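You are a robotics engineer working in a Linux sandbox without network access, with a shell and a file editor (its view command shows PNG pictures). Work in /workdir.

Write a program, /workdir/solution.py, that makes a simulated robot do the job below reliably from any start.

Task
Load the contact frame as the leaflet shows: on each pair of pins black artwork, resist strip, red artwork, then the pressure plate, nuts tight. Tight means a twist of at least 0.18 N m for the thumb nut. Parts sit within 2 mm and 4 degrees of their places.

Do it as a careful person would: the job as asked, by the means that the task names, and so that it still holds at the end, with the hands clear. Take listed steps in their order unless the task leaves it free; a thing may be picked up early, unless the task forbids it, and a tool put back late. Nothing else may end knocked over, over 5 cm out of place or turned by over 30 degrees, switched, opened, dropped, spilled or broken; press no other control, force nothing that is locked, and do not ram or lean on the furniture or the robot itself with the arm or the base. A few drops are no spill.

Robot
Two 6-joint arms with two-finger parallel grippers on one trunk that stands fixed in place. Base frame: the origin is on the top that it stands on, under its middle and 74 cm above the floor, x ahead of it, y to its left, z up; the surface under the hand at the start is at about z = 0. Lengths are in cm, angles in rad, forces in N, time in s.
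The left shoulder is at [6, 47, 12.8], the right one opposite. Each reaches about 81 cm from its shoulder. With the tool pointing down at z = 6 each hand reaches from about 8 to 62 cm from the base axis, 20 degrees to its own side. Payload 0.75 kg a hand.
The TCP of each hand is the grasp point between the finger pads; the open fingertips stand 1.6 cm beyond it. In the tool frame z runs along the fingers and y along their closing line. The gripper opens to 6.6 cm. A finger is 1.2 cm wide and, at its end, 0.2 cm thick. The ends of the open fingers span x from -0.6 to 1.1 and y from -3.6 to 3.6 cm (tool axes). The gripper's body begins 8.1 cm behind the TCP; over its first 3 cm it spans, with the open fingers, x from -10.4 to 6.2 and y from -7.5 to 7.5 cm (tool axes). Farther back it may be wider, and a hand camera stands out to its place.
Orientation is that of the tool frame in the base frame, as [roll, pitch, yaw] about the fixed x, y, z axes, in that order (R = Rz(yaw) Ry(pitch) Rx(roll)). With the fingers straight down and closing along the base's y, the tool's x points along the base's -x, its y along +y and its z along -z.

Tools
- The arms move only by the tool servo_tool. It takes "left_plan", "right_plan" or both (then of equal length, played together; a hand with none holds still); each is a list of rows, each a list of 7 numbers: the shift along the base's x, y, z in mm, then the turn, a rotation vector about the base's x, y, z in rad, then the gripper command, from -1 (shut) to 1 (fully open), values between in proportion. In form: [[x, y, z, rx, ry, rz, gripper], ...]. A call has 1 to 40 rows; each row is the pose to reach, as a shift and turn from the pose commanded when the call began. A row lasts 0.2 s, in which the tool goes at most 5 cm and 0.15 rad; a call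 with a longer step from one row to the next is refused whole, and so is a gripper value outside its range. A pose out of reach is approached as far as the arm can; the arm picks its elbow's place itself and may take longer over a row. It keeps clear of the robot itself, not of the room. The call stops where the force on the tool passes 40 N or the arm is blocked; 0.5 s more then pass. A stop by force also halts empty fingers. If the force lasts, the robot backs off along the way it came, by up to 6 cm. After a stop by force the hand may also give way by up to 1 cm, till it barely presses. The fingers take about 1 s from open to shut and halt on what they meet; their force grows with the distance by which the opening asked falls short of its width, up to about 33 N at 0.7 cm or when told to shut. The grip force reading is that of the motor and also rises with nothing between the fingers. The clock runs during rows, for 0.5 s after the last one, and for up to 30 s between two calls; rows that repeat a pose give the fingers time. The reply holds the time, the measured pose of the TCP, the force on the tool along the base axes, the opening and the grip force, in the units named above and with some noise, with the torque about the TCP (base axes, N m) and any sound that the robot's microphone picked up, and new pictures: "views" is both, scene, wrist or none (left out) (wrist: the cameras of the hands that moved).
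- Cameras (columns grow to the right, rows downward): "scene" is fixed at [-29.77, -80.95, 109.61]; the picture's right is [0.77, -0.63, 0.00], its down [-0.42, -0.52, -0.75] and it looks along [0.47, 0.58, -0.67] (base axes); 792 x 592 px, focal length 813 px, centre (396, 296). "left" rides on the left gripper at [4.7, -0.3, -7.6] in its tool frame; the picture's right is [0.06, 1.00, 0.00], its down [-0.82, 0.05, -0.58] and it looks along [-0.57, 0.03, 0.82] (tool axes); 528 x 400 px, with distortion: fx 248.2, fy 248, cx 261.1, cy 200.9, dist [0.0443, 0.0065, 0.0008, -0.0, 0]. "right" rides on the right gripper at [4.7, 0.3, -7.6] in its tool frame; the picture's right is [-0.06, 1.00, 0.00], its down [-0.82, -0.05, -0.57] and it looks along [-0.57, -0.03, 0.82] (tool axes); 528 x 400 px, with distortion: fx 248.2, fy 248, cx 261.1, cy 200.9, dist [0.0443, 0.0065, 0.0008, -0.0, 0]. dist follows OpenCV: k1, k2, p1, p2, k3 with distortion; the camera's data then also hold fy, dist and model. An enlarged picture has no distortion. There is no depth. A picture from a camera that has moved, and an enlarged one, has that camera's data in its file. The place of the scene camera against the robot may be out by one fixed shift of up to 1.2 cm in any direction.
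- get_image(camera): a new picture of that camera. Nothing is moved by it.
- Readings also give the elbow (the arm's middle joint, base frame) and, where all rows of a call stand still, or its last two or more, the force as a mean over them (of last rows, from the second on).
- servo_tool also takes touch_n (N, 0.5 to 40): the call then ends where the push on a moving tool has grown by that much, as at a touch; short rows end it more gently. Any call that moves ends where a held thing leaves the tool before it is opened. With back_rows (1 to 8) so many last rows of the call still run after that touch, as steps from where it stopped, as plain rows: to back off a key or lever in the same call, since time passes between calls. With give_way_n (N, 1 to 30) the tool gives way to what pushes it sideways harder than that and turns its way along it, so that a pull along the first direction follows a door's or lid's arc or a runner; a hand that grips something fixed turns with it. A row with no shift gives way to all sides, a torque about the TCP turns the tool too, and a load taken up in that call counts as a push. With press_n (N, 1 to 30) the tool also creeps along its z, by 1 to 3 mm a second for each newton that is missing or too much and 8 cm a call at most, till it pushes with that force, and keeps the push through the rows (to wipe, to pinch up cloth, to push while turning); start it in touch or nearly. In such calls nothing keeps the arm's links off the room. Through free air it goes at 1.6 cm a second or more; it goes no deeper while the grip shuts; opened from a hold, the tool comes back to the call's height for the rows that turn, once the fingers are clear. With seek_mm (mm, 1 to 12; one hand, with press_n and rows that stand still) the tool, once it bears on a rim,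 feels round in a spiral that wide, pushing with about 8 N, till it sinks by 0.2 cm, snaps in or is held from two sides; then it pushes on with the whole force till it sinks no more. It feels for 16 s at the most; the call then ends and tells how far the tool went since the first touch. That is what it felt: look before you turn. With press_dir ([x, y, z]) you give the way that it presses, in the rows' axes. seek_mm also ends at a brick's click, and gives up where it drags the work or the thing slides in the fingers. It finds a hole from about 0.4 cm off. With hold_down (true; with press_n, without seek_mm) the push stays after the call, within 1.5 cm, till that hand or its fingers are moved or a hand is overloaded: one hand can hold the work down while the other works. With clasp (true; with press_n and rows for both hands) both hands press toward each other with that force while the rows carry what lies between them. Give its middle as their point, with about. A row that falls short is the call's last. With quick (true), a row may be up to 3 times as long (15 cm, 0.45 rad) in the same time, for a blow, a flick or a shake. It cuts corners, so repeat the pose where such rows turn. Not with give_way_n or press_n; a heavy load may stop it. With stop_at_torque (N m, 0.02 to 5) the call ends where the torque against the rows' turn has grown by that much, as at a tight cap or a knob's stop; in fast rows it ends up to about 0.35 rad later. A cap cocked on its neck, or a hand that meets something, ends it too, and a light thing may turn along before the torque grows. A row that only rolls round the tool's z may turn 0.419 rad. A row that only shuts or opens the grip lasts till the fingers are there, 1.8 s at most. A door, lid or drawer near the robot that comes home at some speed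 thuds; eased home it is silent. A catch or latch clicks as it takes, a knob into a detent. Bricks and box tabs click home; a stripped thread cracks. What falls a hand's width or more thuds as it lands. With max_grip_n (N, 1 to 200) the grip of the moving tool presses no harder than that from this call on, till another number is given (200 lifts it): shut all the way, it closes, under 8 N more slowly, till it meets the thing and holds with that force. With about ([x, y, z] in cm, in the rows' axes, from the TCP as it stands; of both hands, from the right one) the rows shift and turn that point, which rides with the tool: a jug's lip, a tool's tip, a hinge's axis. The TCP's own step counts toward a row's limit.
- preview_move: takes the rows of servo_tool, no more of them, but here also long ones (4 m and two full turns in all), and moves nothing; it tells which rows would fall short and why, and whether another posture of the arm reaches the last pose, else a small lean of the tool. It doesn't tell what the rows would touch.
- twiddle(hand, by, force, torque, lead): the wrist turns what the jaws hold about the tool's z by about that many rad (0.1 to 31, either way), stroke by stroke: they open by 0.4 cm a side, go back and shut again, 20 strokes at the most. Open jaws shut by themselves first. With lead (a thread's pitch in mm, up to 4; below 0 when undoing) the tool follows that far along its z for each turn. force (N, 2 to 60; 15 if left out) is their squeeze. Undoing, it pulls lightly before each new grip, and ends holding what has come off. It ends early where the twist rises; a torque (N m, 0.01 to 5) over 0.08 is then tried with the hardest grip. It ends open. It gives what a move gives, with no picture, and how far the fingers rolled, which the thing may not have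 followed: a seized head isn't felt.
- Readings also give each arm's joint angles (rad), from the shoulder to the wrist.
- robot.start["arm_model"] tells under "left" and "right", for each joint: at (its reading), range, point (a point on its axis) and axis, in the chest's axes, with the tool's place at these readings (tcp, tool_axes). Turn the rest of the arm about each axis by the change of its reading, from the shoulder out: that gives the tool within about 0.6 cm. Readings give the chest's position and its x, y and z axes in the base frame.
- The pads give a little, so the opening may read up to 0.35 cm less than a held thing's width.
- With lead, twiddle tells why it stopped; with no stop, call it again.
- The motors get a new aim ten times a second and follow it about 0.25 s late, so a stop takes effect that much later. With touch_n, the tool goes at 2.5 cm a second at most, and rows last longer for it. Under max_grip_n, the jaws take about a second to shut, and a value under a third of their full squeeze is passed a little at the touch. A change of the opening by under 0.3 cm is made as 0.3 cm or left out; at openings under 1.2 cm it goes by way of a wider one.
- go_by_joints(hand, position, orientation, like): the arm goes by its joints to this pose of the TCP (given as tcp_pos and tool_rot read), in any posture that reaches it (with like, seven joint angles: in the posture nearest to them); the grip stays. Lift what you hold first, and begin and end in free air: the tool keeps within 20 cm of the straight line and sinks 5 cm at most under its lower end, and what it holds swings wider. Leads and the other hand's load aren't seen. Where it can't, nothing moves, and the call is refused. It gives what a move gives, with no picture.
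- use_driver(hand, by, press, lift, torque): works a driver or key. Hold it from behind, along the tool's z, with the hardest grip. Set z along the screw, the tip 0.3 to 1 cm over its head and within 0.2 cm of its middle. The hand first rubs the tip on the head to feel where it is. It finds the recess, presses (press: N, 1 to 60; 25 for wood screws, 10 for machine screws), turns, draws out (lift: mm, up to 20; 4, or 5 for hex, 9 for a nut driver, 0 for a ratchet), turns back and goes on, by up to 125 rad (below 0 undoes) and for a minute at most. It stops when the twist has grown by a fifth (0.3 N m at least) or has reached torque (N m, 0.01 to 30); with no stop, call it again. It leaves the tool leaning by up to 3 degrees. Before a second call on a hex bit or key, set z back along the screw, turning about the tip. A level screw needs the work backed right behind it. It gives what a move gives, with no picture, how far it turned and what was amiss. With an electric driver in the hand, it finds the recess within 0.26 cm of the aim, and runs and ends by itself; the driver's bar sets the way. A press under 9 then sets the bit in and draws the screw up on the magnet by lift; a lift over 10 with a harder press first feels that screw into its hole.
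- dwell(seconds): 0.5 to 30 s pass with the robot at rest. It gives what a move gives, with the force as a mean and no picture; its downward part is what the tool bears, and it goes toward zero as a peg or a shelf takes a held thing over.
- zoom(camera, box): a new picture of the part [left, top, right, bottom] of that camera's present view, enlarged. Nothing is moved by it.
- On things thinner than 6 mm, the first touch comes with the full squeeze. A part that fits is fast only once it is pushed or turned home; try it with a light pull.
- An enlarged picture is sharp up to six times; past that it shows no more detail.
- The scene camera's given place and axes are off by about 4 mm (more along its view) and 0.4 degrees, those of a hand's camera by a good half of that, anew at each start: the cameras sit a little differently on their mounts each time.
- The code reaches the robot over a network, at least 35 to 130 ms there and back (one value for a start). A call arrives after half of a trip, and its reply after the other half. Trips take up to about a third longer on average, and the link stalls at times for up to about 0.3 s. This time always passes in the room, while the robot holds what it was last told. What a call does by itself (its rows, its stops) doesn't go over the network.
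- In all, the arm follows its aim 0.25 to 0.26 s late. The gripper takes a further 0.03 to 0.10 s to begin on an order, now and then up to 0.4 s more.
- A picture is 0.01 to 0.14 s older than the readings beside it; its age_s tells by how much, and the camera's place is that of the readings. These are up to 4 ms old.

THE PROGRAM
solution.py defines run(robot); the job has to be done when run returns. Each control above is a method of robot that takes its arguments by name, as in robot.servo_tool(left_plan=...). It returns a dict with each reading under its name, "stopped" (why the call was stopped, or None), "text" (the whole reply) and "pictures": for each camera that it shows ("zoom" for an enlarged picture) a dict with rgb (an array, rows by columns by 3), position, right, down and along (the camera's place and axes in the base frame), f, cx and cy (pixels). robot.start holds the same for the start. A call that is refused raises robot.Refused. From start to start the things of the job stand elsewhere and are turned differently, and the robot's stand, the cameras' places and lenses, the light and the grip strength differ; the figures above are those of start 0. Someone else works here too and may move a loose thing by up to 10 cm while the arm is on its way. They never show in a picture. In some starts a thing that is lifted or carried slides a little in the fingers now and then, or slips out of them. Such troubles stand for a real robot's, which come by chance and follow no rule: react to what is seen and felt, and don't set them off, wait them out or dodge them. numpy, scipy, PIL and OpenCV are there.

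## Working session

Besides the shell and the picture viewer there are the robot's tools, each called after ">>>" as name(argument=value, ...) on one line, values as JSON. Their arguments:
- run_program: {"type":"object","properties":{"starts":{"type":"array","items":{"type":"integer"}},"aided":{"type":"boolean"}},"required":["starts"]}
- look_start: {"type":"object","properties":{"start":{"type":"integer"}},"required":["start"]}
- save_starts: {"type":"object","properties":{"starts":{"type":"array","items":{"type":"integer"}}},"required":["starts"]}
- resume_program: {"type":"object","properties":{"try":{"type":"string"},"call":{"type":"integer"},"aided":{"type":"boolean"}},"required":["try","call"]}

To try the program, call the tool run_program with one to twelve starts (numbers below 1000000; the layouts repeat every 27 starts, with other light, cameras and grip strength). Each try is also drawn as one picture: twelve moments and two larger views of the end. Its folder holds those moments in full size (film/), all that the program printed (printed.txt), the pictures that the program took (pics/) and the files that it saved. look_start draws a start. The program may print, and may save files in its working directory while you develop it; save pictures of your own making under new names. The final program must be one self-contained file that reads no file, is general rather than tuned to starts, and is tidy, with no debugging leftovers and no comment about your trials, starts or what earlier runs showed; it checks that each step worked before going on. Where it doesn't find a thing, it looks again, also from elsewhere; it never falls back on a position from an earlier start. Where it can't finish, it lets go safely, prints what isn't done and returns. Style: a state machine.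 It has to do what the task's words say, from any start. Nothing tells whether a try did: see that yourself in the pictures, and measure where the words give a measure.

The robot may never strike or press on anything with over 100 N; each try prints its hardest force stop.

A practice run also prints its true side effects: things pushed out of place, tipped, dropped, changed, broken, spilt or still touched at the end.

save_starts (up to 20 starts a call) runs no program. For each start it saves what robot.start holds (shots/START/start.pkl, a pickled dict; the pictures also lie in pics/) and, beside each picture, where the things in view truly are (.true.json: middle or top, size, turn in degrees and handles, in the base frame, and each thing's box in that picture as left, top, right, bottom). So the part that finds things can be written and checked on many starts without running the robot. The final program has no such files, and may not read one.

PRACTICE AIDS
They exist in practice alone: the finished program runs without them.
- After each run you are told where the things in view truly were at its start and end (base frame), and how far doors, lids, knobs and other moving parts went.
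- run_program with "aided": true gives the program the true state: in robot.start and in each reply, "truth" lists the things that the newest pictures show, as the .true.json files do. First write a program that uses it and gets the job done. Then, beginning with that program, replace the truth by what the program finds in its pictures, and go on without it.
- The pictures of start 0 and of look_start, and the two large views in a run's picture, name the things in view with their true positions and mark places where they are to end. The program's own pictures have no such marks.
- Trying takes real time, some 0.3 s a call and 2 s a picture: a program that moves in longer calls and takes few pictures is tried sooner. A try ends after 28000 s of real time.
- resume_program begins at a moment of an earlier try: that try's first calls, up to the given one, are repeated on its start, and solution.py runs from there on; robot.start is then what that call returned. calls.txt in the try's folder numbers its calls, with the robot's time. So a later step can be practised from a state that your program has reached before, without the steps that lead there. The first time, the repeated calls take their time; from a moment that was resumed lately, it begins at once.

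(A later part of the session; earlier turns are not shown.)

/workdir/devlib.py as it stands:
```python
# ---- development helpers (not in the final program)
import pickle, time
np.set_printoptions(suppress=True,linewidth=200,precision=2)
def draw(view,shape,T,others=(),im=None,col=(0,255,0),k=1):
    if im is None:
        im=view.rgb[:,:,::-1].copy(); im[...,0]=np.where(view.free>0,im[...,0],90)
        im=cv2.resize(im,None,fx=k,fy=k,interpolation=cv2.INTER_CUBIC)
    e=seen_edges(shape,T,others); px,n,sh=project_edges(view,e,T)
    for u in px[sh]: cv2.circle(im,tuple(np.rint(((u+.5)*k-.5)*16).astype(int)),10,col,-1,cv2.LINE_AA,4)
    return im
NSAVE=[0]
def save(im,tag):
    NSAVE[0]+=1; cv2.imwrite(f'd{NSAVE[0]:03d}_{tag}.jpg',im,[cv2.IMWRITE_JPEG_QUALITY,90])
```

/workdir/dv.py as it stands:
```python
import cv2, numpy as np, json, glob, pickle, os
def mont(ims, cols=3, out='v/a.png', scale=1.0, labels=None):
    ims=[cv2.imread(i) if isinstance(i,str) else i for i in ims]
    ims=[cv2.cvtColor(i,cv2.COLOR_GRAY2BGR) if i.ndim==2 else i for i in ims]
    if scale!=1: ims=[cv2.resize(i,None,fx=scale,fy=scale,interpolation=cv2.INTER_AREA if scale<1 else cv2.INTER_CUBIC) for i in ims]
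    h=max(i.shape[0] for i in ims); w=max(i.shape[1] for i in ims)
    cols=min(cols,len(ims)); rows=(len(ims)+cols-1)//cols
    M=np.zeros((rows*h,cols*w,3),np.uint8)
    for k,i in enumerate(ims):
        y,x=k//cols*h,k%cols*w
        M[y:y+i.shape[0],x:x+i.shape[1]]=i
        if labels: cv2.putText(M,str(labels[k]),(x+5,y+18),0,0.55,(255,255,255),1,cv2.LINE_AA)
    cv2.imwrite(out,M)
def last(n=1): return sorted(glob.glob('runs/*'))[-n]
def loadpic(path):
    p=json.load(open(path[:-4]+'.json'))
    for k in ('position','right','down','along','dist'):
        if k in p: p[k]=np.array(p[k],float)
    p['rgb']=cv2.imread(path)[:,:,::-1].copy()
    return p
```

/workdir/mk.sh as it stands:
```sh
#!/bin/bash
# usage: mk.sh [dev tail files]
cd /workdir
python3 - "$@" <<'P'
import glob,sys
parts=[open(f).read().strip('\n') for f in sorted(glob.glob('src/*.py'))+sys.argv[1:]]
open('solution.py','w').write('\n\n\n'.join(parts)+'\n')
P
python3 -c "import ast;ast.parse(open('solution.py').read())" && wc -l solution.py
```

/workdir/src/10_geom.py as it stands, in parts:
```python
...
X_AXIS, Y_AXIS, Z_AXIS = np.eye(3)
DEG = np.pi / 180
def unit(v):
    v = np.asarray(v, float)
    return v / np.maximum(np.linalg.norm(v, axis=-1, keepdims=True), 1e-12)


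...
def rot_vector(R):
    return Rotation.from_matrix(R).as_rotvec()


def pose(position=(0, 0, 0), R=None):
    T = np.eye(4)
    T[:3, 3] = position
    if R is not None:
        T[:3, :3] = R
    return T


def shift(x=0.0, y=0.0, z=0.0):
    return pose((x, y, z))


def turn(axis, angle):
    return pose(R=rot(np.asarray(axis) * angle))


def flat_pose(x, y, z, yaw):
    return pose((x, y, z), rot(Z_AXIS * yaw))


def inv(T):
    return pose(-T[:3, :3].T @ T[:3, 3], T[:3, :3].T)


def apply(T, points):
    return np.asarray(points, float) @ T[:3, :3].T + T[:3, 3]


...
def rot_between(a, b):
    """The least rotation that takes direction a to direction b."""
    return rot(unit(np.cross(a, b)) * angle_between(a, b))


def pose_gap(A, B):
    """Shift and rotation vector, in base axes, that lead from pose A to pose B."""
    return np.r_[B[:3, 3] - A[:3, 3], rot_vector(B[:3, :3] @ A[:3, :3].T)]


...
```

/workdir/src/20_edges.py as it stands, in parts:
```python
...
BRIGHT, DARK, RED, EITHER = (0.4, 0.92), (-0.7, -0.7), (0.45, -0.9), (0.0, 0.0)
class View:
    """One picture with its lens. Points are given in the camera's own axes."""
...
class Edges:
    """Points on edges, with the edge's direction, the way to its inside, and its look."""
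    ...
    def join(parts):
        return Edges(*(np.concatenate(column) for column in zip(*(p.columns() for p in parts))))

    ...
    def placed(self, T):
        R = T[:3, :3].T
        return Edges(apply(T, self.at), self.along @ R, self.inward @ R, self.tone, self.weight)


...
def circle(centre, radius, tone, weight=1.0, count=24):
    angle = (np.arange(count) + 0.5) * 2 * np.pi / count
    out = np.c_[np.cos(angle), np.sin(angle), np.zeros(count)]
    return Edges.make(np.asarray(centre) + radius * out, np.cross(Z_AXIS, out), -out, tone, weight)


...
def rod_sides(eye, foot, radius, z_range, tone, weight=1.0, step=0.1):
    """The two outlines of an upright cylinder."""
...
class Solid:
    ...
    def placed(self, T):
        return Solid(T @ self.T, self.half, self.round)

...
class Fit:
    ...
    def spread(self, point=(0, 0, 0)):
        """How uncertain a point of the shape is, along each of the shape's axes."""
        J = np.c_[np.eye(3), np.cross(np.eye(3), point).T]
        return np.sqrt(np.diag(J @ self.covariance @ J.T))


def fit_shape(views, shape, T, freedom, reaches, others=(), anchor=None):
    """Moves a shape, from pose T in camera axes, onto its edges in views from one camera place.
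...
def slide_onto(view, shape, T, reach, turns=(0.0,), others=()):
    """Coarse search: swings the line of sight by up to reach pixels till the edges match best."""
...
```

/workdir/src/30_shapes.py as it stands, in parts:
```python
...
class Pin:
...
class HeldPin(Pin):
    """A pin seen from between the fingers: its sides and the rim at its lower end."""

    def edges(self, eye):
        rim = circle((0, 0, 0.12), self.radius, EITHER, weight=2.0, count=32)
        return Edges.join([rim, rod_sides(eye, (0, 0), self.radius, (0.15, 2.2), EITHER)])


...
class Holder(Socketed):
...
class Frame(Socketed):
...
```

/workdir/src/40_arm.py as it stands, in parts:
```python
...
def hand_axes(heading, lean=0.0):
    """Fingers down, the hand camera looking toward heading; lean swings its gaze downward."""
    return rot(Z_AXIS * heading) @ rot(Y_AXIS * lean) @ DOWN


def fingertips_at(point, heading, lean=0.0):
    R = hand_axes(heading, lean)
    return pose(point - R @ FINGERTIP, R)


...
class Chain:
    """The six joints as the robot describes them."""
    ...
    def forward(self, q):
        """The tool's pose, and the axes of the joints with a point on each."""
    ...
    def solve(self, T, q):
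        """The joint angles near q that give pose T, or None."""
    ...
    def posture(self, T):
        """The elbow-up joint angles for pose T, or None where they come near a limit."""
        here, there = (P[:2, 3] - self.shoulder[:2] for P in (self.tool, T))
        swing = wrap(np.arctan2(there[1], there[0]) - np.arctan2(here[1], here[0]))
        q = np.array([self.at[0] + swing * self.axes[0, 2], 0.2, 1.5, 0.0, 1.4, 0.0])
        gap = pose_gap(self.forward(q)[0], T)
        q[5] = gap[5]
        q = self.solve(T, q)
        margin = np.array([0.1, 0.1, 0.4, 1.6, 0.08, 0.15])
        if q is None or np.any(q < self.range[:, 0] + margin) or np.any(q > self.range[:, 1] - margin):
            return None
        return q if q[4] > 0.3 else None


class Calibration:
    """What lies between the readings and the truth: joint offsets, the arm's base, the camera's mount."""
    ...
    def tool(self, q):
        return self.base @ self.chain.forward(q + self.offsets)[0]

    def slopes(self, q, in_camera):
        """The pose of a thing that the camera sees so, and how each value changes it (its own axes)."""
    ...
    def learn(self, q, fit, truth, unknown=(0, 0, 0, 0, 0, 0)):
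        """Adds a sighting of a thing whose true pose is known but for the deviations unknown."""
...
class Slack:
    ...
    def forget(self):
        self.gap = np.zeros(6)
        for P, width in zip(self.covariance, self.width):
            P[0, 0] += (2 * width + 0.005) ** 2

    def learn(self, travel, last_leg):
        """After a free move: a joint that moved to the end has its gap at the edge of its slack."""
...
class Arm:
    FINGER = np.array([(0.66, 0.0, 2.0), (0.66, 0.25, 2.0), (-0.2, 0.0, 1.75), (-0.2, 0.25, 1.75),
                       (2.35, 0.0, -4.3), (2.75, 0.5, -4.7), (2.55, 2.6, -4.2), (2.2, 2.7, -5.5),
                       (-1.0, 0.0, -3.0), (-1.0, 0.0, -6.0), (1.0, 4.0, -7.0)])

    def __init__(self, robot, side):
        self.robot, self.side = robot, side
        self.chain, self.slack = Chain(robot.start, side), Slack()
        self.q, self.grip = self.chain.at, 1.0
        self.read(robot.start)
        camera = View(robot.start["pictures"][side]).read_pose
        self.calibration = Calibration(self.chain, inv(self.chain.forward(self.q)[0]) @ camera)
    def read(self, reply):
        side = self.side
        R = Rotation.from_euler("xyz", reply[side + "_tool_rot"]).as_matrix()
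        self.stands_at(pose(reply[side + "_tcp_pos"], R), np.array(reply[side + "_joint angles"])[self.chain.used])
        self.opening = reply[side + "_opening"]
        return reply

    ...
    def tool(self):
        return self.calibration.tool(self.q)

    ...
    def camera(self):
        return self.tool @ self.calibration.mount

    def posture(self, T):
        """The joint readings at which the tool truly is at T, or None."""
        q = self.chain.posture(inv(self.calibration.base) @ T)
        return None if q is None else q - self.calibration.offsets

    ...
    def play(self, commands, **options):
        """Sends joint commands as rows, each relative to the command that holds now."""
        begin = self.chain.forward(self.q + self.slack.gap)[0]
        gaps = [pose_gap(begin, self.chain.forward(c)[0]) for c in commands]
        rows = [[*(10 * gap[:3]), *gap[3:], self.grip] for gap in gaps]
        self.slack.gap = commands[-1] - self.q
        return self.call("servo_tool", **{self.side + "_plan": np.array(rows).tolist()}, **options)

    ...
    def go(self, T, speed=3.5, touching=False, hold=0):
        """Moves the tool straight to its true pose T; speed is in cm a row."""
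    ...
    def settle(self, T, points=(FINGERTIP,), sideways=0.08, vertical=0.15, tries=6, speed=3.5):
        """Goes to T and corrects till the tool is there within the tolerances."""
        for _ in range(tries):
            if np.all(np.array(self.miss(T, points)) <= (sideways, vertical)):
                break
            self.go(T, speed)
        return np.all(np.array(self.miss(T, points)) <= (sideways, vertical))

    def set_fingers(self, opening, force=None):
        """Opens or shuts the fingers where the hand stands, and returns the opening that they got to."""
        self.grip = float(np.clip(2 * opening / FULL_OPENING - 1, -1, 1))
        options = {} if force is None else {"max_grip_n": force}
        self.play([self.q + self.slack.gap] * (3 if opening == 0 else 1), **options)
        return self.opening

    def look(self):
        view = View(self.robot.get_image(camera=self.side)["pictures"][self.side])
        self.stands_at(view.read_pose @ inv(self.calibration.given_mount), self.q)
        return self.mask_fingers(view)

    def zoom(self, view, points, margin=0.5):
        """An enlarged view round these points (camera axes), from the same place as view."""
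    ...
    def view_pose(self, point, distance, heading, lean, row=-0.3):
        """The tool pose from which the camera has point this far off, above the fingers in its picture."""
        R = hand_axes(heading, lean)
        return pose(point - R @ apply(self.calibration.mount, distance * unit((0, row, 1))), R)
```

```bash
cd /workdir && cat >> devlib.py <<'E'
def calibrate(arm,F,W,views=None):
    c=W[:3,3]+(0,0,2)
    for k,(dist,head,lean) in enumerate(views or [(30,-30,20),(22,0,25),(30,-45,-10),(22,-90,20),(20,-180,25),(28,-170,-5),(20,-20,0),(20,90,25),(30,100,0),(18,20,20)]):
        T=arm.view_pose(c,dist,head*DEG,lean*DEG)
        if arm.posture(T) is None: print('skip',k); continue
        arm.go(T); v=arm.look(); T0=inv(arm.camera)@W
        doubt=arm.calibration.doubt(arm.q,T0); T1=T0
        if doubt[:3].max()>0.25: T1=slide_onto(v,F,T0,int(np.clip(doubt[:3].max()*2.5*v.f[0]/T0[2,3],14,60)),np.radians([-6,-4,-2,0,2,4,6]) if doubt[5]>1.5*DEG else [0])
        r=fit_shape([v],F,T1,[2,2,2,.1,.1,.1],[0.8,0.5,0.3,0.15,0.1])
        if r.support>.6: arm.calibration.learn(arm.q,r,W)
        else: print('calib view',k,'support',r.support)
    print('offsets',arm.calibration.offsets/DEG)
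def truths(robot,name):
    r=robot.get_image(camera='scene'); L=r['truth']
    L=L['things'] if isinstance(L,dict) else L
    return [t for t in L if t['name']==name]
def show(T): return '%s %s'%(T[:3,3],rot_vector(T[:3,:3])/DEG)
E
cat > e2.py <<'E'
def run(robot):
    pins=np.array([t['centre'] for t in truths(robot,'register pin')]); yaw=truths(robot,'register pin')[0]['yaw']*DEG
    L=Arm(robot,'left'); W=shift(31,19,0); F=Frame()
    calibrate(L,F,W)
    H=Holder(range(4)); TH=flat_pose(*pins.mean(0)[:2],0,yaw)
    out=TH[:2,3]-L.chain.shoulder[:2]; head=np.arctan2(out[1],out[0])
    L.go(L.view_pose(TH[:3,3]+(0,0,3),20,head,10*DEG)); v=L.look()
    r=fit_shape([v],H,slide_onto(v,H,inv(L.camera)@TH,20),[1,1,.3,.02,.02,.1],[.6,.3,.15,.1]); TH=L.camera@r.T; print('holder',show(TH),r.support); save(draw(v,H,r.T),'holder')
    for k in range(4):
        TP=TH@shift(*H.sockets[k]); P=Pin(1.0)
        top=apply(TP,(0,0,3.4))
        L.go(fingertips_at(top+(0,0,4),head)); L.set_fingers(3.0); L.settle(fingertips_at(top+(0,0,1.0),head),sideways=.2,vertical=.3)
        v=L.look(); T0=inv(L.camera)@TP; z=L.zoom(v,apply(T0,[(0,0,1),(0,0,3.4)]),1.0)
        r=fit_shape([v,z],P,T0,[.2,.2,.04,.005,.005,.001],[.25,.12,.06,.04]); print('pin',k,show(inv(T0)@r.T),'%.2f'%r.support)
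        if k==0: save(draw(v,P,r.T),'pin'); save(draw(z,P,r.T),'pinz')
        TP=L.camera@r.T; top=apply(TP,(0,0,3.4))
        G=fingertips_at(top-(0,0,1.1),head); L.go(G); ok=L.settle(G,sideways=.08,vertical=.12)
        pre=inv(L.tool)@TP; o=L.set_fingers(0,20); post=inv(L.tool)@TP
        print(' grip',ok,o,pre[:3,3],post[:3,3])
        inhand=post.copy(); inhand[1,3]=0
        for dz in (.6,1.5,4): L.go(shift(z=dz)@G,touching=dz<2)
        S=W@shift(*F.sockets[k]); hd=head
        v=L.look(); T0=inv(L.calibration.mount)@inhand; z=L.zoom(v,apply(T0,[(0,0,0),(0,0,2.5)]),1.0); HP=HeldPin()
        r=fit_shape([v,z],HP,T0,[.15,.15,.08,.04,.04,.001],[.25,.12,.06,.04]); print(' held',(L.calibration.mount@r.T)[:3,3],'axis',(L.calibration.mount@r.T)[:3,2],'%.2f'%r.support,r.spread())
        if k<2: save(draw(v,HP,r.T),'held'); save(draw(z,HP,r.T),'heldz')
        inhand=L.calibration.mount@r.T; tip=inhand[:3,3]
        def at(h):
            R=hand_axes(hd); R=rot_between(R@inhand[:3,2],Z_AXIS)@R
            return pose(np.r_[S[:2,3],h]-R@tip,R)
        L.go(at(8)); L.go(at(3.4)); L.settle(at(3.0),[tip],.1,.15)
        v=L.look(); T0=inv(L.camera)@W; held=[s.placed(inv(L.calibration.mount)@inhand) for s in HP.solids]
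        r=fit_shape([v],F,T0,[.1,.1,.1,.005,.005,.005],[.2,.1,.06],held); print(' frame',show(inv(T0)@r.T),'%.2f'%r.support,r.count)
        if k==0: save(draw(v,F,r.T,held),'frame')
        S=L.camera@r.T@shift(*F.sockets[k])
        L.settle(at(2.7),[tip],.05,.12)
        for h in (2.4,2.1,1.8,1.5,1.2,0.9,0.6):
            L.go(at(h),touching=True); e=apply(L.tool,tip)-np.r_[S[:2,3],h]; print('  h',h,e)
            if e[2]>.35: break
        L.set_fingers(2.4); L.slack.forget(); L.go(shift(z=4)@L.tool)
        F.filled.append(k); H.filled.remove(k)
        v=L.look(); T0=inv(L.camera)@S; P=Pin(1.2); z=L.zoom(v,apply(T0,[(0,0,1),(0,0,3.4)]),1.0); save(draw(z,P,T0),'after')
E
./mk.sh devlib.py e2.py
```

```text
882 solution.py
```

>>> run_program(starts=[0], aided=true)

```text
start 0: the program crashed; ended at 92 s after 97 calls; force stops 0; side effects: none; picture: runs/011_start0/film.png
truly, at the start (base frame, cm): register pin middle [19.0, 43.6, 2.1], turned 84.0 degrees; register pin middle [18.6, 39.7, 2.1], turned 84.0 degrees; register pin middle [18.1, 35.7, 2.1], turned 84.0 degrees; register pin middle [17.7, 31.7, 2.1], turned 84.0 degrees; bottom artwork middle [32.4, 40.2, 1.6], turned 8.0 degrees; resist strip middle [48.2, 42.5, 1.5], turned 8.0 degrees; top artwork middle [40.3, 41.4, 1.6], turned 8.0 degrees; bottom artwork middle [38.1, -6.3, 1.6], turned -22.0 degrees; resist strip middle [30.7, -3.3, 1.5], turned -22.0 degrees; top artwork middle [45.5, -9.3, 1.6], turned -22.0 degrees; pressure plate middle [47.8, 19.4, 1.7], turned -87.0 degrees; thumb nut middle [16.1, -6.4, 0.8], turned -75.0 degrees; thumb nut middle [17.9, 14.1, 0.8], turned 142.0 degrees; leaflet middle [59.9, -51.0, 13.3], turned -90.0 degrees; spacer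 sleeve middle [42.5, -33.0, 1.6], turned 90.0 degrees; spacer sleeve middle [36.5, -33.0, 1.6], turned 90.0 degrees
truly, at the end (base frame, cm): register pin middle [19.0, 43.7, 2.1], turned 84.0 degrees; register pin middle [18.6, 39.7, 2.1], turned 84.0 degrees; register pin middle [36.6, 14.0, 2.9], turned 84.0 degrees; register pin middle [26.6, 13.6, 2.8], turned 79.0 degrees; bottom artwork middle [32.4, 40.2, 1.6], turned 8.0 degrees; resist strip middle [48.2, 42.5, 1.5], turned 8.0 degrees; top artwork middle [40.3, 41.4, 1.6], turned 8.0 degrees; bottom artwork middle [38.1, -6.3, 1.6], turned -22.0 degrees; resist strip middle [30.7, -3.3, 1.5], turned -22.0 degrees; top artwork middle [45.5, -9.3, 1.6], turned -22.0 degrees; pressure plate middle [47.8, 19.4, 1.7], turned -87.0 degrees; thumb nut middle [16.1, -6.4, 0.8], turned -75.0 degrees; thumb nut middle [17.9, 14.1, 0.8], turned 142.0 degrees; register pin holder middle [18.4, 37.7, 0.7], turned -96.0 degrees; artwork rest middle [40.3, 41.4, 0.7], turned -82.0 degrees; leaflet middle [59.9, -51.0, 13.3], turned -90.0 degrees
offsets [ 0.17 -0.65  0.67 -0.57 -0.22  3.87]
holder [18.4  37.7   0.04] [-0.05 -0.51 83.79] 0.8741288568578118
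pin 0 [ 0.   -0.01  0.02] [0.22 0.2  0.  ] 0.87
 grip True 0.68 [0.34 0.05 3.95] [0.47 0.16 4.03]
 held [0.35 0.12 3.97] axis [-0.01 -0.01 -1.  ] 0.98 [0.01 0.02 0.06]
 frame [-0.01  0.    0.01] [-0.05 -0.01 -0.11] 0.95 186
  h 2.4 [-0.07  0.11  0.09]
  h 2.1 [ 0.03 -0.    0.35]
  h 1.8 [ 0.22 -0.16  0.57]
pin 1 [ 0.06 -0.03  0.01] [0.21 0.24 0.  ] 0.87
 grip True 0.68 [0.22 0.02 3.89] [0.29 0.08 3.98]
 held [0.21 0.1  3.93] axis [ 0.01  0.01 -1.  ] 0.85 [0.01 0.02 0.07]
 frame [ 0.03 -0.03  0.03] [0.04 0.05 0.02] 0.90 153
  h 2.4 [ 0.06 -0.09  0.13]
  h 2.1 [ 0.04 -0.01  0.15]
  h 1.8 [0.02 0.02 0.16]
  h 1.5 [0.04 0.01 0.2 ]
  h 1.2 [-0.    0.01  0.18]
  h 0.9 [ 0.04 -0.01  0.4 ]
pin 2 [ 0.07 -0.07  0.01] [0.2 0.2 0. ] 0.85
Traceback (most recent call last):
  File "solution.py", line 858, in run
    G=fingertips_at(top-(0,0,1.1),head); L.go(G); ok=L.settle(G,sideways=.08,vertical=.12)
                                         ~~~~^^^
  File "solution.py", line 739, in go
    raise Trouble(f"the {self.side} hand cannot reach {T[:3, 3].round(1)}")
<run_path>.Trouble: the left hand cannot reach [18.9 39.6  4.4]
```

```bash
cd /workdir && cat > m.py <<'E'
#!/usr/bin/env python3
# usage: m.py run_glob pattern [cols] [scale] [slice]
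import sys,os; from dv import *
d=sorted(glob.glob('runs/'+sys.argv[1]))[-1]; fs=sorted(sum([glob.glob(d+'/'+p) for p in sys.argv[2].split(',')],[]))
if len(sys.argv)>5: fs=eval('fs['+sys.argv[5]+']')
if os.path.exists('v/a.png'): os.remove('v/a.png')
mont(fs,int(sys.argv[3]) if len(sys.argv)>3 else 3,scale=float(sys.argv[4]) if len(sys.argv)>4 else 1,labels=[os.path.basename(f)[:-4] for f in fs]); print(d,len(fs))
E
python3 m.py '011*' 'd*.jpg' 4 0.8
```

```text
runs/011_start0 10
```

View /workdir/v/a.png

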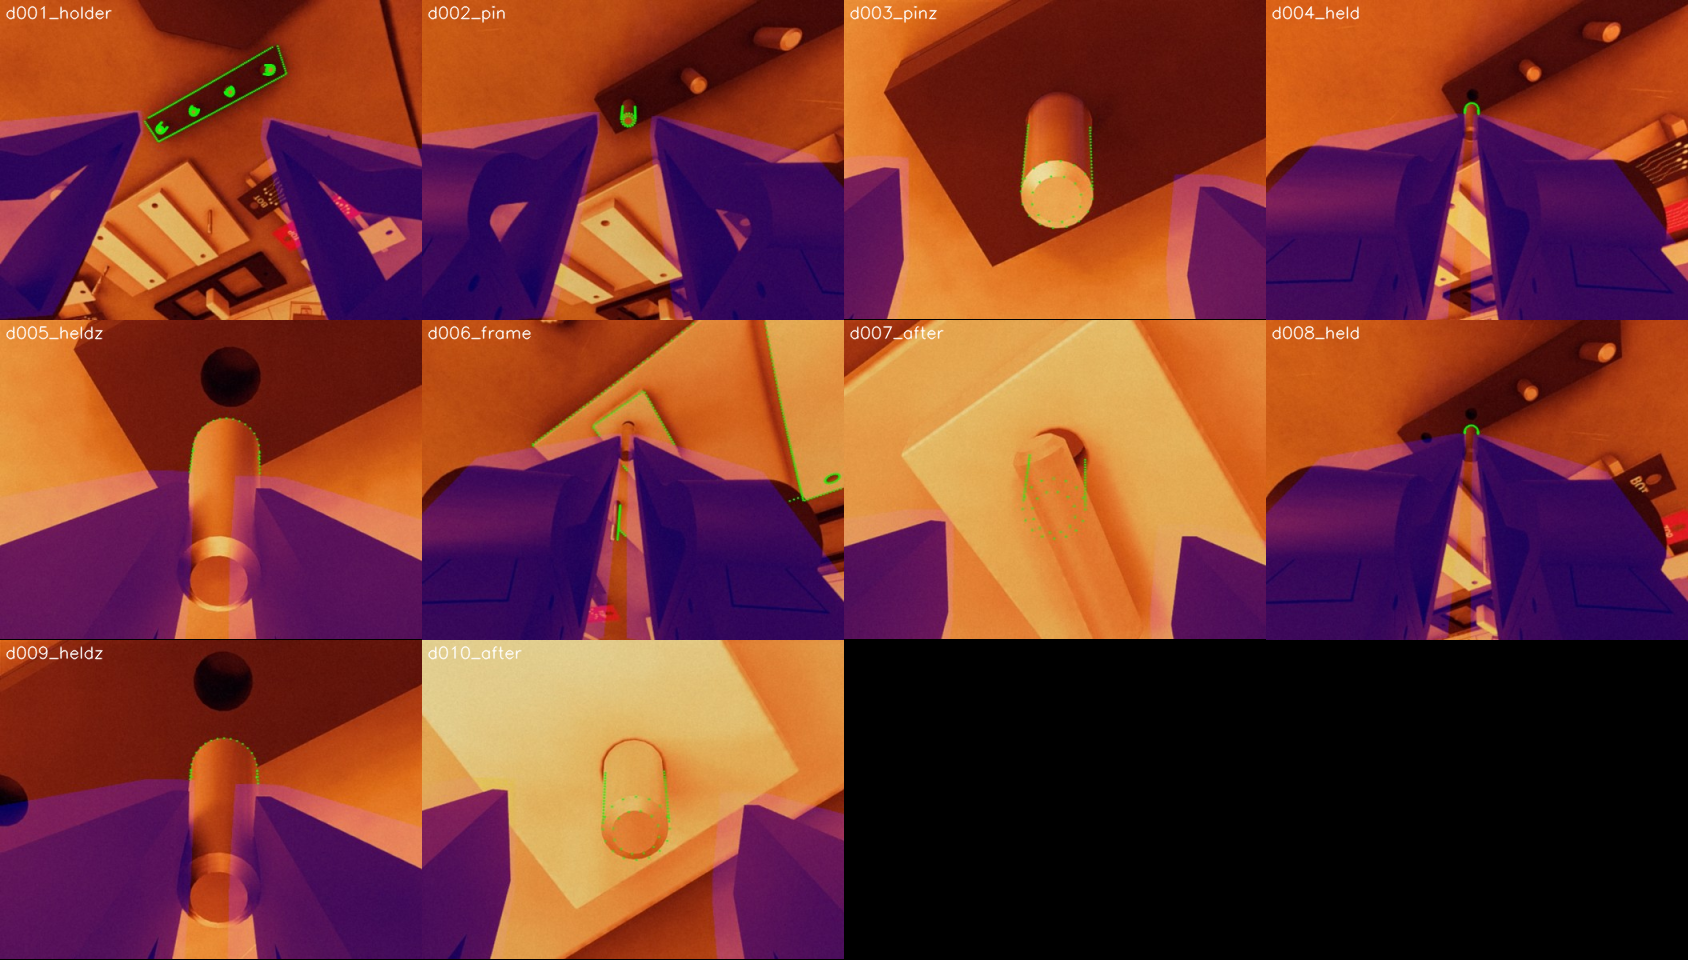

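```bash
cd /workdir && python3 - <<'E'
s=open('src/40_arm.py').read()
s=s.replace('''        margin = np.array([0.1, 0.1, 0.4, 1.6, 0.08, 0.15])
        if q is None or np.any(q < self.range[:, 0] + margin) or np.any(q > self.range[:, 1] - margin):
            return None
        return q if q[4] > 0.3 else None
''','''        low = self.range[:, 0] + (0.1, 0.1, 0.5, 1.6, 2.1, 0.15)
        high = self.range[:, 1] - (0.1, 0.1, 0.1, 1.6, 0.08, 0.15)
        return q if q is not None and np.all((q > low) & (q < high)) else None
''')
s=s.replace("(-1.0, 0.0, -3.0), (-1.0, 0.0, -6.0), (1.0, 4.0, -7.0)])","(-1.0, 0.0, -3.0), (-1.0, 0.0, -6.0), (1.0, 4.0, -7.0), (2.3, 3.3, -4.6)])")
open('src/40_arm.py','w').write(s)
s=open('src/30_shapes.py').read()
s=s.replace('''    """A pin seen from between the fingers: its sides and the rim at its lower end."""

    def edges(self, eye):
        rim = circle((0, 0, 0.12), self.radius, EITHER, weight=2.0, count=32)
        return Edges.join([rim, rod_sides(eye, (0, 0), self.radius, (0.15, 2.2), EITHER)])
''','''    """A pin between the fingers, which shows both its ends."""

    def edges(self, eye):
        return Edges.join([circle((0, 0, 0.12), self.radius, EITHER, count=32),
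                           circle((0, 0, self.length), 0.275, EITHER),
                           circle((0, 0, self.length - 0.12), self.radius, EITHER),
                           rod_sides(eye, (0, 0), self.radius, (0.15, 1.6), EITHER)])
''')
open('src/30_shapes.py','w').write(s)
E
cat > e3.py <<'E'
def held_fit(L,shape,inhand,freedom,pts,tag=None):
    v=L.look(); T0=inv(L.calibration.mount)@inhand; z=L.zoom(v,apply(T0,pts),0.8); v.free[:]=1; z.free[:]=1
    r=fit_shape([v,z],shape,T0,freedom,[.25,.12,.06,.04])
    if tag: save(draw(z,shape,r.T),tag)
    return L.calibration.mount@r.T,r,v
def run(robot):
    tr=truths(robot,'register pin'); pins=np.array([t['centre'] for t in tr]); yaw=tr[0]['yaw']*DEG
    L=Arm(robot,'left'); W=shift(31,19,0); F=Frame()
    calibrate(L,F,W)
    H=Holder(range(4)); TH=flat_pose(*pins.mean(0)[:2],0,yaw)
    out=TH[:2,3]-L.chain.shoulder[:2]; head=np.arctan2(out[1],out[0])
    L.go(L.view_pose(TH[:3,3]+(0,0,3),20,head,10*DEG)); v=L.look()
    r=fit_shape([v],H,slide_onto(v,H,inv(L.camera)@TH,20),[1,1,.3,.02,.02,.1],[.6,.3,.15,.1]); TH=L.camera@r.T
    k=0; TP=TH@shift(*H.sockets[k]); P=Pin(1.0); top=apply(TP,(0,0,3.4))
    L.go(fingertips_at(top+(0,0,4),head)); L.set_fingers(3.0); L.settle(fingertips_at(top+(0,0,1.0),head),sideways=.2,vertical=.3)
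    v=L.look(); T0=inv(L.camera)@TP; z=L.zoom(v,apply(T0,[(0,0,1),(0,0,3.4)]),1.0)
    r=fit_shape([v,z],P,T0,[.2,.2,.04,.005,.005,.001],[.25,.12,.06,.04])
    TP=L.camera@r.T; top=apply(TP,(0,0,3.4))
    G=fingertips_at(top-(0,0,1.9),head); L.go(G); ok=L.settle(G,sideways=.08,vertical=.12)
    inhand=inv(L.tool)@TP; o=L.set_fingers(0,200); inhand[1,3]=0
    for dz in (.6,1.5,4): L.go(shift(z=dz)@G,touching=dz<2)
    HP=HeldPin(); fr=[.15,.15,.1,.04,.04,.001]; pts=[(0,0,0),(0,0,3.4)]
    inhand,r,v=held_fit(L,HP,inhand,fr,pts,'held'); print('held',o,inhand[:3,3],inhand[:3,2],r.support,r.spread())
    S=W@shift(*F.sockets[1]); rng=np.random.default_rng(1)
    def at(h,off=(0,0)):
        R=hand_axes(head); R=rot_between(R@inhand[:3,2],Z_AXIS)@R
        return pose(np.r_[S[:2,3]+off,h]-R@inhand[:3,3],R)
    L.go(at(8)); L.go(at(3.4)); L.settle(at(3.0),[inhand[:3,3]],.1,.15)
    v=L.look(); T0=inv(L.camera)@W
    r=fit_shape([v],F,T0,[.1,.1,.1,.005,.005,.005],[.2,.1,.06]); S=L.camera@r.T@shift(*F.sockets[1])
    log=[]
    for i in range(45):
        tip=inhand[:3,3]; a=rng.uniform(0,6.3); off=np.array([np.cos(a),np.sin(a)])*[0,.08,.16][i%3]
        L.go(at(2.9,off)); L.settle(at(2.6,off),[tip],.05,.1); e0=apply(L.tool,tip)-np.r_[S[:2,3],2.4]
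        L.go(at(1.75,off),touching=True); e1=apply(L.tool,tip)-np.r_[S[:2,3],2.4]
        L.go(shift(z=3.0-apply(L.tool,tip)[2])@L.tool,touching=True)
        inhand,r,v=held_fit(L,HP,inhand,fr,pts)
        log.append((e0,e1,inhand)); print(i,(e0*10).round(1),(e1*10).round(1),'IN' if e1[2]<-.25 else '--',inhand[:3,3],(inhand[0,2]/DEG).round(1))
    L.settle(at(2.6),[tip],.05,.1); L.go(at(1.5),touching=True); L.set_fingers(2.5); L.go(shift(z=4)@L.tool)
E
./mk.sh devlib.py e3.py
```

```text
881 solution.py
```

>>> run_program(starts=[0], aided=true)

```text
start 0: the program crashed; ended at 277 s after 418 calls; force stops 0; side effects: register pin is still touched; picture: runs/012_start0/film.png
truly, at the start (base frame, cm): register pin middle [19.0, 43.6, 2.1], turned 84.0 degrees; register pin middle [18.6, 39.7, 2.1], turned 84.0 degrees; register pin middle [18.1, 35.7, 2.1], turned 84.0 degrees; register pin middle [17.7, 31.7, 2.1], turned 84.0 degrees; bottom artwork middle [32.4, 40.2, 1.6], turned 8.0 degrees; resist strip middle [48.2, 42.5, 1.5], turned 8.0 degrees; top artwork middle [40.3, 41.4, 1.6], turned 8.0 degrees; bottom artwork middle [38.1, -6.3, 1.6], turned -22.0 degrees; resist strip middle [30.7, -3.3, 1.5], turned -22.0 degrees; top artwork middle [45.5, -9.3, 1.6], turned -22.0 degrees; pressure plate middle [47.8, 19.4, 1.7], turned -87.0 degrees; thumb nut middle [16.1, -6.4, 0.8], turned -75.0 degrees; thumb nut middle [17.9, 14.1, 0.8], turned 142.0 degrees; leaflet middle [59.9, -51.0, 13.3], turned -90.0 degrees; spacer sleeve middle [42.5, -33.0, 1.6], turned 90.0 degrees; spacer sleeve middle [36.5, -33.0, 1.6], turned 90.0 degrees
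truly, at the end (base frame, cm): register pin middle [19.0, 43.6, 2.1], turned 84.0 degrees; register pin middle [18.6, 39.6, 2.1], turned 84.0 degrees; register pin middle [18.2, 35.7, 2.1], turned 84.0 degrees; register pin middle [36.5, 13.9, 4.2], turned 85.0 degrees; bottom artwork middle [32.4, 40.2, 1.6], turned 8.0 degrees; resist strip middle [48.2, 42.5, 1.5], turned 8.0 degrees; top artwork middle [40.3, 41.4, 1.6], turned 8.0 degrees; bottom artwork middle [38.1, -6.3, 1.6], turned -22.0 degrees; resist strip middle [30.7, -3.3, 1.5], turned -22.0 degrees; top artwork middle [45.5, -9.3, 1.6], turned -22.0 degrees; pressure plate middle [47.8, 19.4, 1.7], turned -87.0 degrees; thumb nut middle [16.1, -6.4, 0.8], turned -75.0 degrees; thumb nut middle [17.9, 14.1, 0.8], turned 142.0 degrees; contact frame base middle [30.9, 19.1, 2.7], turned -90.0 degrees; artwork rest middle [38.1, -6.3, 0.7], turned -112.0 degrees; leaflet middle [59.9, -51.0, 13.3], turned -90.0 degrees
0.1 1. ] [ 1.  -0.3 -5. ] IN [0.57 0.1  3.11] -9.8
10 [ 0.7 -0.3  1.4] [ 0.7 -0.2 -5.1] IN [0.57 0.09 3.1 ] -9.7
11 [-1.7 -0.1  1.7] [ 0.4 -1.7 -0.3] -- [0.7  0.09 3.06] -13.6
12 [-0.7  0.2  2.2] [ 0.9 -0.3 -3.8] IN [0.7  0.09 3.05] -13.5
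13 [ 0.2 -0.4  2.8] [ 1.  -0.6 -5.4] IN [0.7  0.09 3.06] -13.6
14 [0.2 1.4 3. ] [ 0.5  0.1 -0.9] -- [0.71 0.1  3.05] -13.9
15 [ 0.1 -0.4  2.2] [ 1.3 -2.6 -0.4] -- [0.76 0.09 3.01] -15.0
16 [0.2 1.5 2. ] [ 1.1 -0.2 -4.1] IN [0.76 0.09 3.01] -15.0
17 [-0.   0.9  3.4] [-0.5  0.3 -0.2] -- [0.85 0.09 2.95] -17.3
18 [-0.4 -0.1  1.3] [ 0.7 -0.2 -5.6] IN [0.84 0.09 2.96] -17.3
19 [0.  0.6 1.8] [ 0.8 -0.2 -4.6] IN [0.85 0.09 2.95] -17.3
20 [ 0.1 -1.4  2.3] [ 2.3 -3.9 -0. ] -- [0.87 0.09 2.93] -17.9
21 [-0.3 -0.2  2.2] [ 0.8 -0.1 -4.4] IN [0.86 0.09 2.94] -17.8
22 [-1.6  0.6  0.5] [ 0.4  0.3 -5.3] IN [0.86 0.09 2.94] -17.7
23 [ 2.4 -1.3  2.3] [ 4.1 -3.7  0.1] -- [0.92 0.1  2.87] -19.0
24 [-0.4 -0.1  2. ] [ 2.3 -2.4  0.4] -- [1.   0.09 2.81] -21.2
25 [-0.  -0.3  1.5] [ 2.4 -3.1  0.2] -- [1.05 0.09 2.75] -22.8
26 [-2.3 -0.   1.9] [-0.4 -1.  -0.1] -- [1.08 0.09 2.73] -23.4
27 [0.  0.4 2.4] [ 2.3 -1.4 -0.1] -- [1.19 0.1  2.64] -26.4
28 [0.4 0.8 1.3] [ 2.  -0.9  0.1] -- [1.24 0.09 2.61] -28.6
29 [1.5 0.2 1.4] [ 1.5 -0.8 -0.4] -- [1.3  0.09 2.58] -30.5
30 [-1.5  0.2  0.9] [ 1.7 -2.8  0.3] -- [1.3  0.09 2.57] -30.3
31 [0.6 0.5 1.7] [ 1.9 -1.2  0. ] -- [1.34 0.09 2.54] -31.9
32 [-1.3 -1.7  2. ] [ 0.7 -3.   0.2] -- [1.34 0.09 2.54] -31.9
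33 [-0.   1.3  1.7] [ 0.3  0.  -4.6] IN [1.33 0.09 2.55] -32.0
34 [-0.2 -0.2  1.9] [ 1.6 -3.1  0.3] -- [1.34 0.09 2.54] -31.9
35 [3.3 0.5 4.1] [ 3.5 -2.2  0.4] -- [1.34 0.09 2.53] -31.8
36 [-0.2  0.2  1. ] [ 0.6 -0.6 -0.7] -- [1.36 0.1  2.51] -32.6
37 [-0.9  0.   1.1] [-0.1  0.6 -5.4] IN [1.36 0.09 2.51] -32.7
38 [-1.8  0.6  1.7] [-0.1 -0.2 -0.6] -- [1.36 0.09 2.52] -32.8
39 [-0.  -0.3  2.5] [ 0.8 -0.2 -0.5] -- [1.4  0.09 2.47] -33.4
Traceback (most recent call last):
  File "solution.py", line 877, in run
    L.go(at(1.75,off),touching=True); e1=apply(L.tool,tip)-np.r_[S[:2,3],2.4]
    ~~~~^^^^^^^^^^^^^^^^^^^^^^^^^^^^
  File "solution.py", line 740, in go
    raise Trouble(f"the {self.side} hand cannot reach {T[:3, 3].round(1)}")
<run_path>.Trouble: the left hand cannot reach [36.3 14.   4.6]
```

```bash
cd /workdir && head -13 runs/012_start0/printed.txt; python3 m.py '012*' 'pics/*zoom.png' 4 0.6 '1::13'
```

```text
offsets [ 0.2  -0.59  0.62 -0.56 -0.19  3.91]
held 0.67 [0.19 0.09 3.21] [ 0.01 -0.   -1.  ] 0.9073516736911723 [0.01 0.01 0.04]
0 [ 0.2 -0.2  1.1] [ 0.8 -0.5 -4.1] IN [0.15 0.09 3.26] 0.8
1 [0.7 0.  1.1] [ 0.9 -0.4 -6.1] IN [0.14 0.1  3.3 ] 0.8
2 [0.7 1.1 2.4] [ 1.2  0.7 -1.1] -- [0.22 0.11 3.27] -1.3
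3 [-1.9  1.1  0.3] [-0.2 -0.5 -1.2] -- [0.3  0.11 3.25] -3.3
4 [-0.2  0.9  1.9] [ 0.5  0.4 -1.2] -- [0.31 0.1  3.24] -3.4
5 [-1.6  0.4  2.2] [-0.4 -0.4 -1. ] -- [0.42 0.1  3.19] -6.3
6 [ 1.6 -0.3  1.4] [ 0.9 -0.6 -5.2] IN [0.42 0.1  3.19] -6.4
7 [-1.   0.4  1.9] [ 1.1 -0.4 -3.4] IN [0.43 0.1  3.18] -6.3
8 [-1.7 -0.6  2.4] [-0.4 -1.2 -0.7] -- [0.56 0.1  3.14] -9.8
9 [0.8 0.1 1. ] [ 1.  -0.3 -5. ] IN [0.57 0.1  3.11] -9.8
10 [ 0.7 -0.3  1.4] [ 0.7 -0.2 -5.1] IN [0.57 0.09 3.1 ] -9.7
runs/012_start0 4
```

View /workdir/v/a.png

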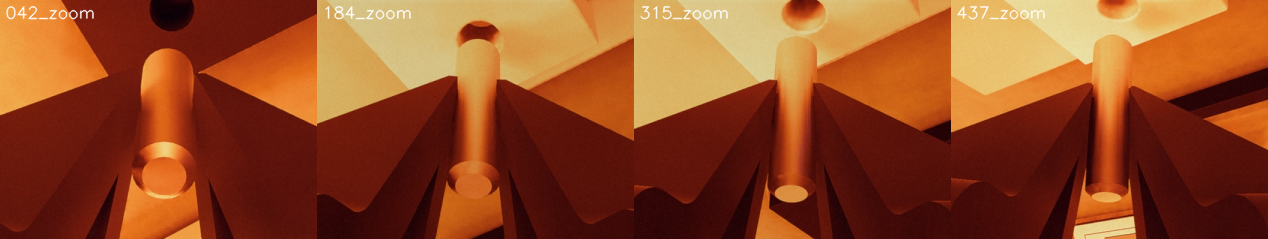

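```bash
cd /workdir && cat > e4.py <<'E'
def run(robot):
    L=Arm(robot,'left'); rng=np.random.default_rng(0)
    T=fingertips_at(np.r_[36,14,9.],-45*DEG); L.go(T)
    for i in range(12): L.go(shift(*rng.uniform(-.5,.5,3))@T@turn(unit(rng.normal(size=3)),.02))
    print('width',L.slack.width*1e3)
    c=L.q.copy(); D=[]
    def step(c,n=1):
        L.play([c]*n); D.append((c.copy(),L.q.copy())); return L.q
    q0=L.q.copy(); Q=np.array([step(c)-q0 for i in range(14)])*1e3; print('rest\n',Q.T.round(1))
    for j in (0,1,2,3,4):
        c=L.q.copy(); c0=c.copy(); q0=L.q.copy(); Q=[]
        c[j]+=L.slack.width[j]-2e-3
        for i in range(12): c[j]+=1e-3; Q.append(step(c)-q0)
        Q=np.array(Q)*1e3; print('joint',j,Q[:,j].round(1),'others',np.delete(Q,j,1).std(0).round(1))
        step(c0+(L.q-q0))
    pickle.dump(D,open('log.pkl','wb'))
E
./mk.sh devlib.py e4.py
```

```text
858 solution.py
```

>>> run_program(starts=[0], aided=true)

```text
start 0: the program ran to its end; ended at 70 s after 92 calls; force stops 0; side effects: none; picture: runs/013_start0/film.png
truly, at the start (base frame, cm): register pin middle [19.0, 43.6, 2.1], turned 84.0 degrees; register pin middle [18.6, 39.7, 2.1], turned 84.0 degrees; register pin middle [18.1, 35.7, 2.1], turned 84.0 degrees; register pin middle [17.7, 31.7, 2.1], turned 84.0 degrees; bottom artwork middle [32.4, 40.2, 1.6], turned 8.0 degrees; resist strip middle [48.2, 42.5, 1.5], turned 8.0 degrees; top artwork middle [40.3, 41.4, 1.6], turned 8.0 degrees; bottom artwork middle [38.1, -6.3, 1.6], turned -22.0 degrees; resist strip middle [30.7, -3.3, 1.5], turned -22.0 degrees; top artwork middle [45.5, -9.3, 1.6], turned -22.0 degrees; pressure plate middle [47.8, 19.4, 1.7], turned -87.0 degrees;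 thumb nut middle [16.1, -6.4, 0.8], turned -75.0 degrees; thumb nut middle [17.9, 14.1, 0.8], turned 142.0 degrees; leaflet middle [59.9, -51.0, 13.3], turned -90.0 degrees; spacer sleeve middle [42.5, -33.0, 1.6], turned 90.0 degrees; spacer sleeve middle [36.5, -33.0, 1.6], turned 90.0 degrees
truly, at the end (base frame, cm): register pin middle [19.0, 43.6, 2.1], turned 84.0 degrees; register pin middle [18.6, 39.7, 2.1], turned 84.0 degrees; register pin middle [18.1, 35.7, 2.1], turned 84.0 degrees; register pin middle [17.7, 31.7, 2.1], turned 84.0 degrees; bottom artwork middle [32.4, 40.2, 1.6], turned 8.0 degrees; resist strip middle [48.2, 42.5, 1.5], turned 8.0 degrees; top artwork middle [40.3, 41.4, 1.6], turned 8.0 degrees; bottom artwork middle [38.1, -6.3, 1.6], turned -22.0 degrees; resist strip middle [30.7, -3.3, 1.5], turned -22.0 degrees; top artwork middle [45.5, -9.3, 1.6], turned -22.0 degrees; pressure plate middle [47.8, 19.4, 1.7], turned -87.0 degrees; thumb nut middle [16.1, -6.4, 0.8], turned -75.0 degrees; thumb nut middle [17.9, 14.1, 0.8], turned 142.0 degrees; contact frame base middle [31.0, 19.0, 2.7], turned -90.0 degrees; artwork rest middle [38.1, -6.3, 0.7], turned -112.0 degrees; leaflet middle [59.9, -51.0, 13.3], turned -90.0 degrees
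width [ 3.3  21.18  9.95  4.6   3.83  4.27]
rest
 [[-1.  -1.  -0.9 -0.9 -0.9 -0.9 -1.2 -1.2 -1.2 -1.2 -1.4 -1.4 -1.4 -1.6]
 [-2.6 -2.7 -1.3 -1.4 -1.5 -1.5 -1.7 -1.7 -1.7 -1.7 -1.5 -1.6 -1.6 -2. ]
 [ 2.6  2.4 -0.7 -0.9 -1.1 -1.1 -1.3 -1.3 -1.5 -1.5 -1.8 -2.  -2.  -1.9]
 [ 0.8  0.8  0.8  0.8  0.8  0.8  0.8  0.8  0.8  0.8  0.8  0.8  0.8  0.8]
 [-4.  -3.7 -2.  -1.7 -1.4 -1.4 -1.1 -1.1 -0.8 -0.8 -0.7 -0.4 -0.4 -0.2]
 [-0.2 -0.2 -0.1 -0.1 -0.1 -0.1 -0.5 -0.5 -0.5 -0.5 -0.6 -0.6 -0.6 -0.8]]
joint 0 [0.  0.2 0.  0.3 2.4 1.7 4.  4.2 4.4 5.7 6.  6.3] others [0.4 1.3 1.9 0.8 2.4]
joint 1 [ 0.1  1.9  2.9  3.4  3.3  2.5  5.1  7.2  8.7  9.  11.7 12.4] others [0.3 0.9 0.7 1.6 1.1]
joint 2 [1.7 0.1 1.4 2.3 1.  3.1 4.9 5.8 6.5 7.1 6.5 9.5] others [0.4 0.5 0.7 0.9 0.5]
joint 3 [ 1.1  5.2  5.2  8.4  8.4  8.4 10.6 10.6 10.6 10.6 11.5 11.5] others [0.6 0.4 1.1 0.8 1. ]
joint 4 [ 1.2 -0.9 -0.1  0.2  0.8  7.6  8.2  6.   6.3  6.3  6.6  6.6] others [0.4 0.7 0.6 2.2 0.1]
```

```bash
cd /workdir && cat > lib.py <<'E'
import glob as _g
exec(''.join(open(f).read()+'\n' for f in sorted(_g.glob('/workdir/src/*.py')))+open('/workdir/devlib.py').read())
from dv import *
E
cat > t1.py <<'E'
from lib import *
for s in (0,9):
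    st,LOG=pickle.load(open(f'runs/006_start{s}/log.pkl','rb')); ch=Chain(st,'left'); A=[];M=[];Q=[]
    for tag,p,R,r in LOG:
        if 'left' not in r['pictures']: continue
        qr=np.array(r['left_joint angles'])[ch.used]; T=pose(r['left_tcp_pos'],Rotation.from_euler('xyz',r['left_tool_rot']).as_matrix())
        pic=dict(r['pictures']['left'],rgb=np.zeros((4,4,3),np.uint8)); C=View(pic).read_pose
        F=ch.forward(qr)[0]; A.append(pose_gap(F,T)); m=inv(T)@C; m2=inv(F)@C; M.append(np.r_[m[:3,3],rot_vector(m[:3,:3]),m2[:3,3]]); Q.append(ch.solve(T,qr)-qr)
    print('fk(joints) vs tcp mm/mrad',np.std(A,0)*([10]*3+[1e3]*3),'\n cam in tcp',np.std(M,0)*([10]*3+[1e3]*3+[10]*3),'\n ik-q',np.std(Q,0)*1e3)
E
python3 t1.py
```

```text
fk(joints) vs tcp mm/mrad [0.24 0.26 0.31 1.32 1.12 0.85] 
 cam in tcp [0.56 0.68 0.28 0.75 0.88 0.62 0.61 0.7  0.4 ] 
 ik-q [0.64 0.8  0.9  1.1  1.04 0.94]
fk(joints) vs tcp mm/mrad [0.26 0.31 0.24 0.93 0.91 0.93] 
 cam in tcp [0.71 0.54 0.25 0.74 0.86 0.74 0.75 0.58 0.3 ] 
 ik-q [0.86 0.78 1.03 0.87 0.96 0.83]
```

```bash
cd /workdir && cat > t2.py <<'E'
from lib import *
out=pickle.load(open('cal1.pkl','rb')); W=shift(31,19,0.2)
for s,(st,res) in out.items():
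    ch=Chain(st,'left'); tool=lambda r:pose(r['left_tcp_pos'],Rotation.from_euler('xyz',r['left_tool_rot']).as_matrix())
    Ms=[inv(tool(l[3]))@C for f,l,C,T,sup,cov in res]; M=pose(np.mean([m[:3,3] for m in Ms],0),Rotation.from_matrix([m[:3,:3] for m in Ms]).mean().as_matrix())
    if s==0: print(M.round(4)); 
    QS={}
    QS['joints']=[np.array(l[3]['left_joint angles'])[ch.used] for f,l,*_ in res]
    QS['tcp']=[ch.solve(tool(x[1][3]),q) for x,q in zip(res,QS['joints'])]
    QS['cam']=[ch.solve(x[2]@inv(M),q) for x,q in zip(res,QS['joints'])]
    QS['j+t']=[(a+b)/2 for a,b in zip(QS['joints'],QS['tcp'])]
    QS['all']=[(a+b+c)/3 for a,b,c in zip(QS['joints'],QS['tcp'],QS['cam'])]
    for k,Q in QS.items():
        cal=Calibration(ch,M); S=[(q,Fit(x[3],1,1,x[5])) for q,x in zip(Q,res) if x[4]>.7]
        for q,f in S[:-1]: cal.sightings.append((q,f.T,W,np.linalg.inv(f.covariance+np.diag(np.r_[[0.025]*3,[0.08*DEG]*3]**2))))
        for i in range(3): cal.learn(*S[-1],W); cal.sightings.pop()
        E=np.array([pose_gap(cal.slopes(q,f.T)[0],W) for q,f in S])
        print(s,k,(np.median(np.abs(E),0)*1.48*([10]*3+[1e3]*3)))
E
python3 t2.py
```

```text
[[ 0.06 -0.82 -0.57  4.73]
 [ 1.    0.05  0.03 -0.26]
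 [ 0.   -0.58  0.82 -7.58]
 [ 0.    0.    0.    1.  ]]
0 joints [0.31 0.37 0.3  1.01 2.41 1.  ]
0 tcp [0.13 0.19 0.2  1.15 2.15 0.65]
0 cam [0.08 0.14 0.2  0.92 2.33 0.54]
0 j+t [0.09 0.19 0.2  0.93 2.07 0.59]
0 all [0.09 0.13 0.14 0.77 2.18 0.6 ]
1 joints [0.32 0.28 0.36 1.46 1.88 1.02]
1 tcp [0.15 0.21 0.28 1.   1.74 0.86]
1 cam [0.13 0.11 0.15 0.91 1.81 0.66]
1 j+t [0.24 0.15 0.29 0.94 2.08 1.08]
1 all [0.13 0.14 0.24 0.92 2.02 0.83]
9 joints [0.3  0.32 0.23 1.13 2.   1.  ]
9 tcp [0.16 0.22 0.19 1.13 1.39 1.12]
9 cam [0.14 0.14 0.2  1.05 1.98 0.67]
9 j+t [0.14 0.17 0.2  0.9  1.53 1.06]
9 all [0.12 0.11 0.18 0.72 1.4  0.89]
10 joints [0.35 0.23 0.33 1.49 2.4  0.98]
10 tcp [0.1  0.18 0.18 1.49 1.6  0.84]
10 cam [0.16 0.13 0.23 1.06 1.75 0.54]
10 j+t [0.17 0.18 0.22 1.02 1.86 0.84]
10 all [0.12 0.12 0.2  0.99 1.79 0.65]
```

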